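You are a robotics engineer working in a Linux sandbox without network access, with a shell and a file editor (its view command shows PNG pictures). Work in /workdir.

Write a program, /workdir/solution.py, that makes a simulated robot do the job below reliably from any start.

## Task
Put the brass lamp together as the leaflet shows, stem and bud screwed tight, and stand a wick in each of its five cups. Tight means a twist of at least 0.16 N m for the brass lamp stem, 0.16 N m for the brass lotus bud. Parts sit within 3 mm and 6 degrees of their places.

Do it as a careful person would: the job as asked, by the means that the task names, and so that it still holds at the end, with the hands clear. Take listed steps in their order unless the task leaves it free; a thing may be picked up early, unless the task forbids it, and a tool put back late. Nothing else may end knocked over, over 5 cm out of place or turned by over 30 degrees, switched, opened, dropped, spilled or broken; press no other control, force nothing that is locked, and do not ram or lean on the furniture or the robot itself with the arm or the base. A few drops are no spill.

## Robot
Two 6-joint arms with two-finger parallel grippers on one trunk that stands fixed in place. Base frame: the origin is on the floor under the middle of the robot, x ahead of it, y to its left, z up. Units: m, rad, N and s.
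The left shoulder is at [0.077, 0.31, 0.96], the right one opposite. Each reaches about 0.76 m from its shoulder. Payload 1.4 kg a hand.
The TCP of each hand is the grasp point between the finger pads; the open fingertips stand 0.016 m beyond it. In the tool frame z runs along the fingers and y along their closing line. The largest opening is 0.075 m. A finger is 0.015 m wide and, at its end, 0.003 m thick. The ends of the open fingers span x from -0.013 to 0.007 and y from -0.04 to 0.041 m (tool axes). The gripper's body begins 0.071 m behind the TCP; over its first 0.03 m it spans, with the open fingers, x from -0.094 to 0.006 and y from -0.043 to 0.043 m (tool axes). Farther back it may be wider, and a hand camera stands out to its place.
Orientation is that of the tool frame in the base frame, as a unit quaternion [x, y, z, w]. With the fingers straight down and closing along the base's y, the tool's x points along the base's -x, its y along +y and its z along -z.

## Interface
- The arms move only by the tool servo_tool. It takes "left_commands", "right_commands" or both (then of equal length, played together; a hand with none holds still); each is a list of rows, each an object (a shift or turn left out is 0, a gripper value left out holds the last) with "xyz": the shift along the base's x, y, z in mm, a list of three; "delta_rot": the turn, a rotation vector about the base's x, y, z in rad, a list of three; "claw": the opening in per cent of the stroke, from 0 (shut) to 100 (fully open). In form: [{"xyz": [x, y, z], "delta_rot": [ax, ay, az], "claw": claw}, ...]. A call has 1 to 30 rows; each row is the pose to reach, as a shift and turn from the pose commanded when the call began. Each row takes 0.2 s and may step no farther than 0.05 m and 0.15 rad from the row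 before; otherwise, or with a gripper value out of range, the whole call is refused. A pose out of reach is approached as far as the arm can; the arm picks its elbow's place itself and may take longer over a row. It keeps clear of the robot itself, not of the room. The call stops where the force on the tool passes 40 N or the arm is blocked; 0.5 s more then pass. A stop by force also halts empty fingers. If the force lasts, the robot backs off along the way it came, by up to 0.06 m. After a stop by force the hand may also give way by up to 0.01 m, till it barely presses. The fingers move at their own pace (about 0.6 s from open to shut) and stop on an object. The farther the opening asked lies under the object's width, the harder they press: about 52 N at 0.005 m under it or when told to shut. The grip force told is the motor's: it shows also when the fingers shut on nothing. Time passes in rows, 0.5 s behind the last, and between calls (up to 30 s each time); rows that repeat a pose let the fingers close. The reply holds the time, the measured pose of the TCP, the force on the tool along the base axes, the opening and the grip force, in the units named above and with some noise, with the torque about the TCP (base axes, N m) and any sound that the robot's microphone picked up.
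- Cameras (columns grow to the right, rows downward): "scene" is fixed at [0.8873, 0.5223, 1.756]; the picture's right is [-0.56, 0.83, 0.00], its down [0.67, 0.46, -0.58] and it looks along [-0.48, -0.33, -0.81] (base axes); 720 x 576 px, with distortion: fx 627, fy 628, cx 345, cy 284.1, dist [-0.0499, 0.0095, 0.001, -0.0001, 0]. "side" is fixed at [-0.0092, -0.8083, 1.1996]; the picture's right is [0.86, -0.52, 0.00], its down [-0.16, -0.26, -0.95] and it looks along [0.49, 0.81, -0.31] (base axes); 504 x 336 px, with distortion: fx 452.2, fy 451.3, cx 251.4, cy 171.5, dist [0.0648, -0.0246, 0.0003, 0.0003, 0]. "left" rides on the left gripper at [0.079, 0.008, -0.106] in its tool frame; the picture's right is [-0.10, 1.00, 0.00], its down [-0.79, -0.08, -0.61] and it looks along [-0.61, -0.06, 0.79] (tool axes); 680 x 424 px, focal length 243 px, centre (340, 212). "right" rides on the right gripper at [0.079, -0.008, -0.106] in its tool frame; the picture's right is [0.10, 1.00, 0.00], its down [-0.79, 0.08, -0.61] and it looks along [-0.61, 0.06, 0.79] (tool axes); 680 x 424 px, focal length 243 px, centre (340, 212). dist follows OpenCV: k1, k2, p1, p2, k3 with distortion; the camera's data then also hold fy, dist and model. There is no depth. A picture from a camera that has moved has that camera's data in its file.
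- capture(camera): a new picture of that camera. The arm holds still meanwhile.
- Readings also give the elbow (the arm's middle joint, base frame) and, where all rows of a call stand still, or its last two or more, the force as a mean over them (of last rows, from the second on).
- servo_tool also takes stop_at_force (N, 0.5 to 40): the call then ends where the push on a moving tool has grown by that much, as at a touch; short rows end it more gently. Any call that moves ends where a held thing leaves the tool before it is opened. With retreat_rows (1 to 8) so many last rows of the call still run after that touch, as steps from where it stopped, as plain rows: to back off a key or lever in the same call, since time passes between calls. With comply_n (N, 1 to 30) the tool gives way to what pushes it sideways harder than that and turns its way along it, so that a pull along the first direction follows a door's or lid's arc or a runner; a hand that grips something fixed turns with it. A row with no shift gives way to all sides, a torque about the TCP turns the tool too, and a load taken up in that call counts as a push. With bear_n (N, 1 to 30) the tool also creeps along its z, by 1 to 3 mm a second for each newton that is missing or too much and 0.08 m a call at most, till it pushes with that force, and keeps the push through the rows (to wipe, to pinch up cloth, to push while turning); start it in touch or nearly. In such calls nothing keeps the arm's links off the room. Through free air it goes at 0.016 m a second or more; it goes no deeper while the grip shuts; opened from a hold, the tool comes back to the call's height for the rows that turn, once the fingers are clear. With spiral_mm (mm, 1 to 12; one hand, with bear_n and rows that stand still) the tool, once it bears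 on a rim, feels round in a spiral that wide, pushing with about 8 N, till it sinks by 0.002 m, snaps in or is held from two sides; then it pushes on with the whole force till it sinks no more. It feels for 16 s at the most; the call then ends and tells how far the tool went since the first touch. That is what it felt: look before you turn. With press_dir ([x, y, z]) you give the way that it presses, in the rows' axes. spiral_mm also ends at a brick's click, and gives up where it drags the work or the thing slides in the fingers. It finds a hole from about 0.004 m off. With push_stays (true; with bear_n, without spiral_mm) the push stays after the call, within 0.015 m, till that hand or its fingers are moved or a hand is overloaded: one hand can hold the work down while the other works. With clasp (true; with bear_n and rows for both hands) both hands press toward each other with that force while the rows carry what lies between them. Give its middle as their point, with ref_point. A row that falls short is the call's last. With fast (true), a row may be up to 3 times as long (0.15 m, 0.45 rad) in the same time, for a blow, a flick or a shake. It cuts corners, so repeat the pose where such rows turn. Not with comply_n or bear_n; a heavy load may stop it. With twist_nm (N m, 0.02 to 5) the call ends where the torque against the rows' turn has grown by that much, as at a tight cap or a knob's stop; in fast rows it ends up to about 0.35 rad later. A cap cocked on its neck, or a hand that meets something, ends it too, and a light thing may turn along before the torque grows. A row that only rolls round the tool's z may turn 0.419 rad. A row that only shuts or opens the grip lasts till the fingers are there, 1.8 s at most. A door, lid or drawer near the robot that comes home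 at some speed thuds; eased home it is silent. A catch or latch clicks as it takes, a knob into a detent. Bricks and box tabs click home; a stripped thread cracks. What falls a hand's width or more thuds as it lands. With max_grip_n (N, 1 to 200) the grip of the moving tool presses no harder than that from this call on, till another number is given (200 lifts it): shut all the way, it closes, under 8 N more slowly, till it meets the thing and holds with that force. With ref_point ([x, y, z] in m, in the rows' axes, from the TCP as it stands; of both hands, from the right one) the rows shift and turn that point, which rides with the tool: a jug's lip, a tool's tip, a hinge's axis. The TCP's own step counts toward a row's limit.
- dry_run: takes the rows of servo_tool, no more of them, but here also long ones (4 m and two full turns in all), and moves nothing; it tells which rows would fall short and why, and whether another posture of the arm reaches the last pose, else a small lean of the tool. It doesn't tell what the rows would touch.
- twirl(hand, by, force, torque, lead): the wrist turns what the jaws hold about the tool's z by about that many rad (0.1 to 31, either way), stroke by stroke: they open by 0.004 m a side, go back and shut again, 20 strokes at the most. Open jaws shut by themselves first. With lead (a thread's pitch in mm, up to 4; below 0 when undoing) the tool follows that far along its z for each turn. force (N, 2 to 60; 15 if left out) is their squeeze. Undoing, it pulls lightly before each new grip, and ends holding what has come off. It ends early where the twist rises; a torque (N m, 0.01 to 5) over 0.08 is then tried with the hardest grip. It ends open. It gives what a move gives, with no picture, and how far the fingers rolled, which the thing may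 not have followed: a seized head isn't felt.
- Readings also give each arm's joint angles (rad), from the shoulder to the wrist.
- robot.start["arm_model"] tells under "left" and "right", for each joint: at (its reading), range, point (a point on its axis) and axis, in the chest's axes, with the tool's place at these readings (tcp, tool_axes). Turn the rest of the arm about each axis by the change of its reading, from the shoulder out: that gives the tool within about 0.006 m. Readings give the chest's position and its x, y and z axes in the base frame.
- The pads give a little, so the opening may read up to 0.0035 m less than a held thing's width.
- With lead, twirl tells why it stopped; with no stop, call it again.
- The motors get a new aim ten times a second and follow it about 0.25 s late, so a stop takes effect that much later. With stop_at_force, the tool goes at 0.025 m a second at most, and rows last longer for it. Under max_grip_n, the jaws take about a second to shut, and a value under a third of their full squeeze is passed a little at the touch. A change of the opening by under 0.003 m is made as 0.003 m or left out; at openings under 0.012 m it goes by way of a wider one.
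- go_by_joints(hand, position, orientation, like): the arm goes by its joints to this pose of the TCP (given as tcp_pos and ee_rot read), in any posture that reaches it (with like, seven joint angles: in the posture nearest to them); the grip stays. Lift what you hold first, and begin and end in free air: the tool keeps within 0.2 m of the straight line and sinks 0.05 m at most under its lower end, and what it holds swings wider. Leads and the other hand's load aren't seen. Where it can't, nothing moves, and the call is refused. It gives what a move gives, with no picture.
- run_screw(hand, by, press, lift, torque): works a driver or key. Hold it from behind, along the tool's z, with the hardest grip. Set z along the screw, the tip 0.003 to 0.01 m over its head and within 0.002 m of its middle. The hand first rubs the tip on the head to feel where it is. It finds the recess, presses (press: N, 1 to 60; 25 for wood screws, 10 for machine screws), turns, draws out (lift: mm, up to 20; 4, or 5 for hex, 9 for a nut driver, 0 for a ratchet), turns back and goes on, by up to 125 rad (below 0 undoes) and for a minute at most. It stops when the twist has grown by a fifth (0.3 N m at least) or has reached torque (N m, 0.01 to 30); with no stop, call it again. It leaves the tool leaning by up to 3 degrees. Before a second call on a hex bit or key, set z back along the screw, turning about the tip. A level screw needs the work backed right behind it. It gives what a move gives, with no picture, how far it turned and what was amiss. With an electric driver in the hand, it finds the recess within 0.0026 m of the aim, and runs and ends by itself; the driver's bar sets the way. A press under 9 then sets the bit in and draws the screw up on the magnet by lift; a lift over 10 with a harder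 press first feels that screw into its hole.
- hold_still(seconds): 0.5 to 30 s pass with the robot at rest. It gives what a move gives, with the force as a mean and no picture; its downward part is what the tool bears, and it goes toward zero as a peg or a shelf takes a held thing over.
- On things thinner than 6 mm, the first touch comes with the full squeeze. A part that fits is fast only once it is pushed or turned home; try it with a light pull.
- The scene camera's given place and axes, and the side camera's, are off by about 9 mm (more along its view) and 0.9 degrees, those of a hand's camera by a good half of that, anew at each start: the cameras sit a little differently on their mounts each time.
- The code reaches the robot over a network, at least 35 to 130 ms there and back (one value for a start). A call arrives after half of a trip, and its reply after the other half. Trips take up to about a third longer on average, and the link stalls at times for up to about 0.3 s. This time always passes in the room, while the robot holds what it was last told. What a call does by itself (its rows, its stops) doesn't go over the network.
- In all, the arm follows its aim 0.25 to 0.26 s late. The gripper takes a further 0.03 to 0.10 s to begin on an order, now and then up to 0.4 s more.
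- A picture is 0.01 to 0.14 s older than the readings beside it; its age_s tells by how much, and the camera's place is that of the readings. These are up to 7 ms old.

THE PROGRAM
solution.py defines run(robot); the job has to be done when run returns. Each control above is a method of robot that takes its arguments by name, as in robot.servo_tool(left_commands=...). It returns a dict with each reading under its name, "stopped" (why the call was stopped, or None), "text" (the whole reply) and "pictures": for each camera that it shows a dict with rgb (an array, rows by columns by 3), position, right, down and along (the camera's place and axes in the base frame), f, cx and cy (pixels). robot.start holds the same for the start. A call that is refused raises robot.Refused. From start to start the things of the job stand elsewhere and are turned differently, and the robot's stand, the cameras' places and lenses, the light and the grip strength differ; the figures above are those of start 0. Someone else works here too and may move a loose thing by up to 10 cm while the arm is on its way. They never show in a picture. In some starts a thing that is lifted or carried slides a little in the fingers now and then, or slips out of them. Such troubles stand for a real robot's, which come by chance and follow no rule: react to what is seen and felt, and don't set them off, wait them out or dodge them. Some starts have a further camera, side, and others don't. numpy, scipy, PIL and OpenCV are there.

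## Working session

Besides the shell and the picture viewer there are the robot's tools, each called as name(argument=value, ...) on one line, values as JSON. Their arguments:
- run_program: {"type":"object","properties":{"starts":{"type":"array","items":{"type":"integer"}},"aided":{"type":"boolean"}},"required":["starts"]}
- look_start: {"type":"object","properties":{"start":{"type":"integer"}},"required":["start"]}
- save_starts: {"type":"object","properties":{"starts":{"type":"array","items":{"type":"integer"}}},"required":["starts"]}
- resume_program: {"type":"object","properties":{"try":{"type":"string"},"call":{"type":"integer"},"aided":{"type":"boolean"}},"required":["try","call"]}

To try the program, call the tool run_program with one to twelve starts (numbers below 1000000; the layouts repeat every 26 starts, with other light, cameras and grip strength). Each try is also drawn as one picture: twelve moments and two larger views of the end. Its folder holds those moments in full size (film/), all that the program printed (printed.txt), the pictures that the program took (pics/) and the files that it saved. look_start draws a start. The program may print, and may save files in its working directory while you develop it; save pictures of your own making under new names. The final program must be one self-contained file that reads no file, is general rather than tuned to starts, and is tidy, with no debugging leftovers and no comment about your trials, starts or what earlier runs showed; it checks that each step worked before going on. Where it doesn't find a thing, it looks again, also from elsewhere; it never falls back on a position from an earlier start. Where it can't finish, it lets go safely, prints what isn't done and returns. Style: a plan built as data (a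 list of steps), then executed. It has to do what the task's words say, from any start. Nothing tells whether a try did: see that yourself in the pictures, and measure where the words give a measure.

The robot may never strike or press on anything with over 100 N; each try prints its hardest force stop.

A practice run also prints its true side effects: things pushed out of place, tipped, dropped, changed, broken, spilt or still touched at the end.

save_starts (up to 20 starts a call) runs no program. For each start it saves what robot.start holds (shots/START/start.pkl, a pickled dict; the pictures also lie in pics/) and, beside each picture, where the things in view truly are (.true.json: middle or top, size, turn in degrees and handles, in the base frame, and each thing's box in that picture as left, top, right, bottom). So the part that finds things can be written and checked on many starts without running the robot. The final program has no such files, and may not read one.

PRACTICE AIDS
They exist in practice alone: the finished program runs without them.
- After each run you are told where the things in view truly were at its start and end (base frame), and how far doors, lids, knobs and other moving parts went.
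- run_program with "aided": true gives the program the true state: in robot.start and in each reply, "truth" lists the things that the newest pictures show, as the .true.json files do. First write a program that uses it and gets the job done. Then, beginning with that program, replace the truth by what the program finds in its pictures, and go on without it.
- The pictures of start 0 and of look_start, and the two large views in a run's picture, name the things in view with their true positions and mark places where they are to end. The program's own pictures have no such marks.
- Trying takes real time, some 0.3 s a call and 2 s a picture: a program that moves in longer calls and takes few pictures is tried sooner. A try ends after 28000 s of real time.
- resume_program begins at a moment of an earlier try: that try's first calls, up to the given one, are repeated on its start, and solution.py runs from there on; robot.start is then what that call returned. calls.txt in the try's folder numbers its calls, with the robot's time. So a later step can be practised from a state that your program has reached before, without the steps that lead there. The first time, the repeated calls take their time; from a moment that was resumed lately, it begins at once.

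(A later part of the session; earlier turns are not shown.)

```bash
cd /workdir/dev; ls src; wc -l src/*; cat build.py
```

```text
00_head.py
10_arm.py
20_view.py
30_calibration.py
40_shapes.py
50_scene.py
60_planning.py
65_paths.py
70_job.py
   106 src/00_head.py
   221 src/10_arm.py
   149 src/20_view.py
   164 src/30_calibration.py
   212 src/40_shapes.py
   236 src/50_scene.py
   181 src/60_planning.py
    81 src/65_paths.py
   541 src/70_job.py
  1891 total
import sys,glob,base64,pickle,zlib
# build.py [harness.py] [state.pkl]  -> solution.py
src=''.join(open(f).read() for f in sorted(glob.glob('/workdir/dev/src/*.py')))
open('/workdir/dev/lamp.py','w').write(src)
if len(sys.argv)>1 and sys.argv[1]!='lib':
    src+='\n'+open('/workdir/dev/harness.py').read()
    if len(sys.argv)>2: src+='\nSTATE=%r\n'%base64.b85encode(zlib.compress(open(sys.argv[2],'rb').read())).decode()
    src+='\n'+open(sys.argv[1]).read()
if len(sys.argv)<2 or sys.argv[1]!='lib': open('/workdir/solution.py','w').write(src)
```

```bash
cd /workdir/dev; cat src/00_head.py src/10_arm.py src/20_view.py
```

```text
"""Assemble the five-wick brass lamp: foot, dish, stem, ring, bud and five wicks.

The arms' readings are some millimetres and degrees off, so each hand first calibrates
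itself against the counter with its own camera.  Parts are then found by fitting their
outlines in pictures, looked at again before each grip and in the hand before each
placing, and every step is checked.  Poses are 4x4 matrices in the base frame; units are
m, rad and N.
"""
from contextlib import suppress
from copy import copy
from dataclasses import dataclass
from functools import cache, cached_property
from itertools import combinations

import cv2
import numpy as np
from scipy import linalg, ndimage
from scipy.sparse.csgraph import shortest_path
from scipy.spatial.transform import Rotation

MM, DEG = 1e-3, np.pi / 180
UP = np.array([0.0, 0.0, 1.0])
TABLE, MAT, BOARD = 0.750, 0.756, 0.764  # heights of the counter, the mat and the parts board


class Trouble(Exception):
    """Something did not work out; the step may be tried afresh."""


def note(*words):
    """Hook for tracing."""


# ---------------------------------------------------------------- geometry

def turn(axis, angle):
    """Pose(s) turned about the x, y or z axis."""
    angle = np.asarray(angle, float)
    i, j = {"x": (1, 2), "y": (2, 0), "z": (0, 1)}[axis]
    pose = np.broadcast_to(np.eye(4), angle.shape + (4, 4)).copy()
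    pose[..., i, i] = pose[..., j, j] = np.cos(angle)
    pose[..., j, i], pose[..., i, j] = np.sin(angle), -np.sin(angle)
    return pose


def shift(x=0.0, y=0.0, z=0.0):
    """Pose(s) shifted along the axes."""
    offset = np.stack(np.broadcast_arrays(x, y, z), -1)
    pose = np.broadcast_to(np.eye(4), offset.shape[:-1] + (4, 4)).copy()
    pose[..., :3, 3] = offset
    return pose


def make_pose(position, rotation):
    pose = shift(*np.transpose(position))
    pose[..., :3, :3] = rotation
    return pose


def inverse(pose):
    return np.linalg.inv(pose)


def transform(pose, points):
    return points @ np.swapaxes(pose[..., :3, :3], -1, -2) + (pose[..., None, :3, 3] if pose.ndim > 2 else pose[:3, 3])


def nudged(pose, twist):
    """The pose shifted by twist[:3] and turned about its own origin by twist[3:]; several twists give several poses."""
    return make_pose(pose[:3, 3] + twist[..., :3], Rotation.from_rotvec(twist[..., 3:]).as_matrix() @ pose[:3, :3])


def twist_between(start, end):
    return np.r_[end[:3, 3] - start[:3, 3], Rotation.from_matrix(end[:3, :3] @ start[:3, :3].T).as_rotvec()]


def swung(pose, goal):
    """The pose brought onto the goal's origin and z axis with the least turn."""
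    return make_pose(goal[:3, 3], Rotation.align_vectors(goal[:3, 2], pose[:3, 2])[0].as_matrix() @ pose[:3, :3])


def straight(start, end, step=25 * MM, turn_step=0.1):
    """Poses along the straight line from start (left out) to end."""
    twist = twist_between(start, end)
    count = int(max(norm(twist[:3]) / step, norm(twist[3:]) / turn_step)) + 1
    return nudged(start, np.linspace(0, twist, count + 1)[1:])


def norm(vectors):
    return np.linalg.norm(vectors, axis=-1)


def unit(vectors):
    return vectors / np.maximum(norm(vectors), 1e-12)[..., None]


def grid(low, high, step):
    return np.stack(np.meshgrid(*(np.arange(a, b + 1e-6, step) for a, b in zip(low, high)), indexing="ij"), -1)


FINGERS_DOWN = turn("y", np.pi)


def tool_pose(x, y, z, yaw=0.0, pitch=0.0, roll=0.0):
    """Fingers down, leaning by pitch toward the heading yaw, rolled about their own line."""
    return shift(x, y, z) @ turn("z", yaw) @ turn("y", -np.asarray(pitch)) @ FINGERS_DOWN @ turn("z", roll)


# ---------------------------------------------------------------- arms

SHOULDER, UPPER_ARM, FOREARM, WRIST = 0.02, 0.264, (0.245, 0.06), 0.074
TCP_OFFSET = np.array([0.044, 0.0, 0.1663])
ELBOW_BEND = np.arctan2(*FOREARM)
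JOINT_ZERO = np.array([0, 0, 1, 1, 1, 0]) * np.pi / 2
JOINT_AXES = [2, 1, 1, 1, 0, 2]
LINK_MASSES = np.array([0.0, 1.2, 1.0, 0.45, 0.4, 0.7])
SAG = np.array([0.0, 0.04, 0.04, 0.33, 0.5, 0.0]) * DEG  # give of each joint per N m
PLAY = np.array([0.15, 0.02, 0.03, 0.03, 0.04, 0.03]) * DEG  # half the backlash
FRICTION = np.array([(4.9, 3.3, 3.5, 4.8, 5.8, 6.5), (0, 1.05, 1.0, 4.0, 9.0, 0)]) * 1e-3  # lag behind the aim, and more per N m
DROOP = np.array([0.0, 1.8, 2.7, -0.9, 0.0, 0.0]) * 1e-3  # where a joint would rest beside its aim without friction
STIFFNESS = np.array([80.0, 80.0, 80.0, 10.0, 10.0, 10.0])  # N m / rad
STAND_LEAN = turn("y", -0.65 * DEG)  # the readings leave it out
MAX_OPENING = 0.075


class Arm:
    """One arm: its kinematics, its calibration, and moves given in true poses."""

    def __init__(self, robot, name):
        self.robot, self.name = robot, name
        self.side = 1 if name == "left" else -1
        self.base = np.array([0.06, 0.3 * self.side, 0.96])
        self.stand = shift(*self.base) @ STAND_LEAN
        self.signs = np.array([-self.side, 1, 1, 1, self.side, -self.side])
        model = robot.start["arm_model"][name]
        limits = (np.delete(model["range"], 2, 0) - JOINT_ZERO[:, None]) * self.signs[:, None]
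        self.low, self.high = limits.min(1), limits.max(1)
        self.low[2] = 0.15 - ELBOW_BEND
        self.offset, self.play, self.motors = np.zeros(6), np.zeros(6), None
        self.burden, self.burden_point = np.zeros(6), np.zeros(3)  # the wrench on the hand, and where in the tool frame
        self.held = None  # the part in the hand, with its pose in the tool frame
        self.take_reading(robot.start)
        self.aim, self.moves_since_stop = self.motors.copy(), 50
        camera = self.picture = robot.start["pictures"][name]
        axes = Rotation.from_matrix(np.array([camera["right"], camera["down"], camera["along"]]).T)
        self.mount = inverse(self.as_read(self.motors)) @ make_pose(camera["position"], axes.as_matrix())

    def frames(self, joints):
        """The frames of the six links and of the tool."""
        a = np.moveaxis(joints, -1, 0)
        links = [self.stand @ turn("z", a[0]), shift(SHOULDER) @ turn("y", a[1]),
                 shift(z=UPPER_ARM) @ turn("y", a[2]), shift(FOREARM[0], 0, FOREARM[1]) @ turn("y", a[3]),
                 shift(z=-WRIST) @ turn("x", a[4]), FINGERS_DOWN @ turn("z", a[5]), shift(*TCP_OFFSET)]
        for i in range(1, 7):
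            links[i] = links[i - 1] @ links[i]
        return links

    def forward(self, joints):
        return self.frames(joints)[-1]

    def as_read(self, motors):
        return shift(*self.base) @ inverse(self.stand) @ self.forward(motors)

    def backward(self, poses):
        """Joint angles for tool poses, and how far they stay inside their limits (below 0: out of reach)."""
        poses = inverse(self.stand) @ poses
        wrist = poses[..., :3, 3] - poses[..., :3, :3] @ TCP_OFFSET
        heading = np.arctan2(wrist[..., 1], wrist[..., 0])
        rest = turn("z", -heading) @ poses
        pitch = np.arctan2(-rest[..., 0, 2], -rest[..., 2, 2])
        out = norm(wrist[..., :2]) - SHOULDER + WRIST * np.sin(pitch)
        rise = wrist[..., 2] + WRIST * np.cos(pitch)
        forearm = np.hypot(*FOREARM)
        cosine = (out ** 2 + rise ** 2 - UPPER_ARM ** 2 - forearm ** 2) / (2 * UPPER_ARM * forearm)
        bend = np.arccos(np.clip(cosine, -1, 1))
        shoulder = np.arctan2(out, rise) - np.arctan2(forearm * np.sin(bend), UPPER_ARM + forearm * np.cos(bend))
        elbow = bend - ELBOW_BEND
        joints = np.stack([heading, shoulder, elbow, pitch - shoulder - elbow,
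                           np.arcsin(np.clip(rest[..., 1, 2], -1, 1)),
                           np.arctan2(rest[..., 1, 0], rest[..., 1, 1])], -1)
        slack = np.minimum(joints - self.offset - self.low, self.high - joints + self.offset).min(-1)
        return joints, slack

    def jacobian(self, joints, point=None):
        """Shift of a point on the hand (the TCP if none is given) and turn of the hand, per joint."""
        frames = self.frames(joints)
        point = frames[-1][:3, 3] if point is None else point
        axes = np.array([frame[:3, k] for frame, k in zip(frames, JOINT_AXES)])
        pivots = np.array([frame[:3, 3] for frame in frames[:6]])
        return np.vstack([np.cross(axes, point - pivots).T, axes.T])

    def torques(self, joints):
        """What each joint bears of the links' weight and of the burden."""
        frames = self.frames(joints)
        pivots = np.array([frame[:3, 3] for frame in frames[:6]])
        centres = [pivots[0], pivots[1:3].mean(0), pivots[2:4].mean(0), pivots[4], pivots[4] + 0.035 * frames[5][:3, 2],
                   transform(frames[6], np.array([-0.04, 0, -0.09]))]
        weights = -9.8 * LINK_MASSES[:, None] * UP
        return self.strain(joints) + [np.cross(centres[j:] - pivots[j], weights[j:]).sum(0) @ frames[j][:3, JOINT_AXES[j]] for j in range(6)]

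    def give(self, joints):
        """How far beside its aim each motor would come to rest, and by how much friction makes it stop short of that."""
        return self.strain(joints) / STIFFNESS + DROOP, FRICTION[0] + FRICTION[1] * abs(self.torques(joints))

    def strain(self, joints):
        """The torques that the burden puts on the joints."""
        return self.burden @ self.jacobian(joints, transform(self.forward(joints), self.burden_point))

    def take_reading(self, reply):
        motors = (np.delete(reply[self.name + "_joint angles"], 2) - JOINT_ZERO) * self.signs
        slope = self.jacobian(motors)[:3]
        miss = reply[self.name + "_tcp_pos"] - self.as_read(motors)[:3, 3]
        motors += slope.T @ np.linalg.solve(slope @ slope.T + 0.01 * np.eye(3), miss)
        if self.motors is not None:
            self.pass_through(motors)
        self.motors = motors
        self.width = reply[self.name + "_grip_width"]
        self.force = np.array(reply[self.name + "_ft_force"])
        self.moment = np.array(reply[self.name + "_moment"])

    def pass_through(self, motors):
        """Follow the backlash while the motors go to these angles."""
        self.play = np.clip(self.play - (motors - self.motors), -PLAY, PLAY)
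        self.motors = motors

    @property
    def joints(self):
        return self.motors + self.offset + SAG * self.torques(self.motors) + self.play

    @property
    def pose(self):
        return self.forward(self.joints)

    def send(self, aims, opening=None, **options):
        """Play joint aims as servo rows, in as many calls as it takes."""
        aims, claw = list(aims), {} if opening is None else {"claw": float(np.clip(100 * opening / MAX_OPENING, 0, 100))}
        while aims:
            start, batch, twists = self.as_read(self.aim), [self.aim], [np.zeros(6)]
            while aims and len(batch) <= 30 and norm(twists[-1][3:]) < 2:
                twist = twist_between(start, self.as_read(aims[0]))
                if (norm((twist - twists[-1]).reshape(2, 3)) > (0.048, 0.145)).any():
                    aims.insert(0, (batch[-1] + aims[0]) / 2)
                else:
                    batch.append(aims.pop(0))
                    twists.append(twist)
            rows = [{"xyz": (twist[:3] / MM).tolist(), "delta_rot": twist[3:].tolist(), **claw} for twist in twists[1:]]
            try:
                reply = self.robot.servo_tool(**{self.name + "_commands": rows}, **options)
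            except self.robot.Refused as refusal:
                raise Trouble(f"a move was refused: {refusal}") from refusal
            stop = reply["stopped"] or next((text for key, text in reply.items() if "out of reach" in key), None)
            for aim in [] if stop else batch[1:-1]:
                beside, lag = self.give(aim)
                self.pass_through(np.clip(self.motors, aim + beside - lag, aim + beside + lag))
            self.aim = batch[-1]
            self.take_reading(reply)
            if stop:
                self.aim, self.moves_since_stop = self.motors.copy(), 0
                raise Trouble(f"the arm was stopped: {stop}")

    def trim(self, way):
        """A stop leaves the commanded pose a little unsure; learn it from where a free move has ended."""
        self.moves_since_stop += 1
        beside, lag = self.give(self.motors)
        surplus = self.motors - self.aim - beside + np.sign(way) * lag
        self.aim = self.aim + (abs(way) > 0.05) * np.clip(surplus, -0.02, 0.02) / self.moves_since_stop

    def aims_for(self, path):
        """Motor aims that take the links through these true joint angles in spite of friction and play."""
        aims, before = [], self.joints
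        for joints in path:
            way, motors = np.clip((joints - before) / 0.7e-3, -1, 1), joints - self.offset
            beside, lag = self.give(motors)
            aims.append(motors - SAG * self.torques(motors) - beside + way * (lag + PLAY) - (1 - abs(way)) * self.play)
            before = joints
        return aims

    def run(self, path, opening=None):
        """Move through these true joint angles."""
        aims = self.aims_for(path)
        self.send(aims + aims[-1:], opening)

    def follow(self, poses):
        path, slack = self.backward(np.asarray(poses))
        if slack.min() < -0.02:
            raise Trouble("a pose is out of reach")
        self.run(path)

    def withdraw(self, goal):
        """Go straight toward the goal, as far as the joints allow."""
        path, slack = self.backward(straight(self.pose, goal, 7 * MM))
        within = np.minimum.accumulate(slack) > min(slack[0], 0.02) - 0.01
        self.run(path[within])

    def approach(self, goal, back):
        """Come straight onto the goal from this far back, again if need be; gives the pose that had to be asked for."""
        asked, way = goal, unit(back)
        for _ in range(3):
            start = shift(*back) @ asked
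            self.follow([*straight(self.pose, start, 10 * MM), *straight(start, asked, 4 * MM)])
            miss = twist_between(self.pose, goal)
            note("approach", (miss * 1e3).round(1))
            if norm(miss[:3]) > 9 * MM:
                raise Trouble("the hand is blocked")
            miss[:3] -= way * (way @ miss[:3]) / 2  # along the way, friction makes the stop partly a matter of chance
            asked, back = nudged(asked, miss), way * 24 * MM
            if norm(miss[:3]) < 0.9 * MM:
                break
        return asked

    def placing(self, goal):
        """The tool pose that brings the held part's axis onto the goal's with the least turn."""
        return swung(self.pose @ self.held.pose, goal) @ inverse(self.held.pose)

    def grip(self, opening, force=200):
        self.send([self.aim], opening, max_grip_n=force)

    def bear(self, weight, opening=None):
        """Brace the arm, where it is, for this downward force on the hand; then open the hand, if asked."""
        self.burden = np.r_[-weight * UP, 0, 0, 0]
        self.send([self.motors - self.give(self.motors)[0]])
        if opening:
            self.grip(opening)

    def look(self):
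        self.picture = self.robot.capture(camera=self.name)["pictures"][self.name]
        return View(self, self.picture)


# ---------------------------------------------------------------- pictures

# The right gripper in its tool frame, in mm; the left one mirrors it.  On a finger, y counts
# outward from the pad.
FINGER_TIP = [(7, 0, 16), (7, 2.5, 16), (-7, 0, 16), (-7, 2.5, 16), (-14, 0, 10), (7, 7.8, -13), (7, 0, -13), (-29, 0, -13)]
FINGER_ROOT = [(7, 7.8, -13), (7, 0, -13), (-29, 0, -13), (7, 24.5, -54), (7, 25, -72), (7, 0, -72), (-62, 0, -66),
               (-62, 25, -72)]
CARRIAGE = [(x, y, z) for x in (7, -30) for y in (25, -43) for z in (-64, -74)]
HOUSING = [(x, y, z) for x in (6, -94) for y in (43, -43) for z in (-71, -135)]
FINGER_EDGES = [((-17.0, 0.95, 6), (-37.4, 0.95, -26), (-1, 0, 1)),  # from, to, outward
                ((6.65, 4.25, 6), (6.75, 8.1, -15), (0, 1, 0)),
                ((6.9, 11.8, -23), (7.05, 21.75, -47), (0, 1, 0))]
CARRIAGE_EDGE = ((6.75, -24, -64.25), (6.75, -36, -64.25), (0, 0, 1))
BRIGHT, RED, YELLOW = range(3)
CONTRASTS = np.float32([(1 / 3, 1 / 3, 1 / 3), (1, -1, 0), (0, 1, -1)]).T  # these three from a picture's red, green and blue
SPOT = 4.0  # pixels: the radius of the round spots that are sought at each level of shrinking


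def on_finger(points, finger, opening):
    """Tool-frame places of points that ride on the finger at +y (1) or -y (-1)."""
    return (np.asarray(points, float) * MM + (0, opening / 2, 0)) * (1, finger, 1)


def smooth(image, sigma):
    return cv2.GaussianBlur(image.astype(np.float32), (0, 0), sigma)


def sample(image, pixels):
    """The image's values between its pixels."""
    flat = np.asarray(pixels, np.float32).reshape(-1, 2)
    block = np.pad(flat, ((0, -len(flat) % 512 + 512), (0, 0))).reshape(-1, 512, 2)
    values = cv2.remap(np.asarray(image, np.float32), block, None, cv2.INTER_LINEAR, borderMode=cv2.BORDER_REPLICATE)
    return values.reshape((-1,) + image.shape[2:])[:len(flat)].reshape(np.shape(pixels)[:-1] + image.shape[2:])


def paint_hull(mask, pixels, value=1):
    corners = cv2.convexHull(np.int32(np.clip(pixels, -2000, 2000).reshape(-1, 2) * 8))
    cv2.fillConvexPoly(mask, corners, value, cv2.LINE_8, 3)


def peaks(curves):
    """Place (in samples) and height of each curve's highest point."""
    rows, top = np.arange(len(curves)), curves[:, 1:-1].argmax(1) + 1
    left, middle, right = (curves[rows, top + k] for k in (-1, 0, 1))
    return top + np.clip(0.5 * (left - right) / np.minimum(left - 2 * middle + right, -1e-9), -1, 1), middle


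class View:
    """A hand camera's picture together with the state of the arm that took it."""

    def __init__(self, arm, picture):
        self.arm, self.rgb, self.width = arm, np.asarray(picture["rgb"]), arm.width
        self.lens = np.array([[picture["f"], 0, picture["cx"] - 0.5], [0, picture["f"], picture["cy"] - 0.5], [0, 0, 1]])
        self.reading = arm.joints - arm.offset
        self.tweak, self.held = np.zeros(6), arm.held
        self.slip, self.anchor = np.zeros(3), None
        self.update()

    def as_from(self, joints):
        """The same picture, as if the arm had stood at these angles."""
        view = copy(self)
        view.reading = joints - self.arm.offset
        view.update()
        return view

    def update(self):
        """Take over the arm's present calibration."""
        self.joints = self.reading + self.arm.offset + self.tweak
        self.tool = shift(*-self.slip) @ self.arm.forward(self.joints)
        self.camera = self.tool @ self.arm.mount
        self.eye, self.matrix = self.camera[:3, 3], self.lens @ inverse(self.camera)[:3]
        self.load = [self.held.moved(self.tool)] if self.held else []

    def align(self, slip, anchor):
        """Move the view, which saw a thing shifted by slip, so that it agrees with the anchor."""
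        self.slip, self.anchor = self.slip + slip, anchor
        self.update()

    def leeway(self, other):
        """How unsure this view's place is if the other's is taken as right; those of the calibration agree well."""
        apart = norm(self.joints - other.joints) if self.arm is other.arm else 1.0
        return 0.3 * MM + (0 if self.tweak.any() or self.anchor is other else 1.2 * MM * min(apart / 0.6, 1))

    def project(self, points):
        """Pixels of points in the base frame; those behind the camera land outside the picture."""
        local = points @ self.matrix[:, :3].T + self.matrix[:, 3]
        return np.where(local[..., 2:] > 0.005, local[..., :2] / np.maximum(local[..., 2:], 0.005), -999)

    def silhouette(self, *bodies):
        """Mask of convex bodies given in the tool frame."""
        mask = np.zeros(self.rgb.shape[:2], np.uint8)
        for body in bodies:
            paint_hull(mask, self.project(transform(self.tool, body)))
        return mask

    def finger_mask(self, finger):
        return self.silhouette(*(on_finger(body, finger, self.width) for body in (FINGER_TIP, FINGER_ROOT)))

    @cached_property
    def clear(self):
        """1 where the picture shows something else than the gripper."""
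        gripper = self.silhouette(on_finger(CARRIAGE, self.arm.side, self.width), np.array(HOUSING) * MM)
        mask = 1 - cv2.dilate(gripper | self.finger_mask(1) | self.finger_mask(-1), np.ones((5, 5)))
        return np.pad(mask[2:-2, 2:-2], 2)

    def shows(self, pixels):
        return sample(self.clear, np.round(pixels)) > 0

    @cached_property
    def grey(self):
        """The gripper's colour, which is taken as neutral."""
        return np.float32(np.median(self.rgb[-60:, 260:420], (0, 1)))

    @cached_property
    def colour(self):
        """Brightness, redness and yellowness, on a log scale."""
        return np.float16(np.log((smooth(self.rgb, 0.6) + 6) / (self.grey + 6)) @ CONTRASTS)

    @cached_property
    def tones(self):
        """The same on a plain scale, on which edges lie where the picture's do."""
        return smooth(self.rgb, 0.7) / self.grey @ CONTRASTS

    def likeness(self, brass):
        """How much each pixel has the colour of brass, or else of cotton."""
        ramp = lambda k, low, high: np.clip((np.float32(self.colour[..., k]) - low) / (high - low), 0, 1)
        if brass:
            return ramp(YELLOW, 0.3, 0.5) * ramp(RED, -0.05, 0.05)
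        return ramp(YELLOW, 0.38, 0.22) * ramp(RED, -0.2, -0.08) * ramp(BRIGHT, -0.2, 0.2)

    def on_sphere(self, rays, level):
        """Pixels in the shrunk stereographic picture, where balls look round right to the edge."""
        return (2 * self.lens[0, 0] * rays[:, :2] / (norm(rays) + rays[:, 2])[:, None] + (260, 190)) * 2 ** (-level / 2)

    def roundness(self, level, brass):
        """At each pixel of that picture, how far edges go round it and the colour within is right."""
        shrink = 2 ** (level / 2)
        flat = (np.dstack(np.meshgrid(np.arange(0, 520, shrink), np.arange(0, 380, shrink))) - (260, 190)) / (2 * self.lens[0, 0])
        pixels = 2 * flat / np.maximum(1 - (flat ** 2).sum(2, keepdims=True), 0.1) * self.lens[0, 0] + self.lens[:2, 2]
        redraw = lambda image: sample(smooth(image, 0.5 * shrink), pixels)
        colour = redraw(self.colour) * np.float32((0.5, 0.5, 1) if brass else (1, 2, 2))
        slopes = cv2.Sobel(colour, -1, 1, 0) / 8 + 1j * cv2.Sobel(colour, -1, 0, 1) / 8
        edges = (slopes ** 2).sum(2) / ((abs(slopes) ** 2).sum(2) + (0.05 if brass else 0.025) ** 2)
        offsets = np.arange(-6, 7) + 1j * np.arange(-6, 7)[:, None] + 1e-9
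        ring = np.exp(-(abs(offsets) - SPOT) ** 2) * (offsets / abs(offsets)) ** 2
        response = sum(cv2.filter2D(np.float32(part(edges)), -1, part(ring)) for part in (np.real, np.imag)) / abs(ring).sum()
        return response * smooth(redraw(self.likeness(brass)), SPOT / 2.5)
```

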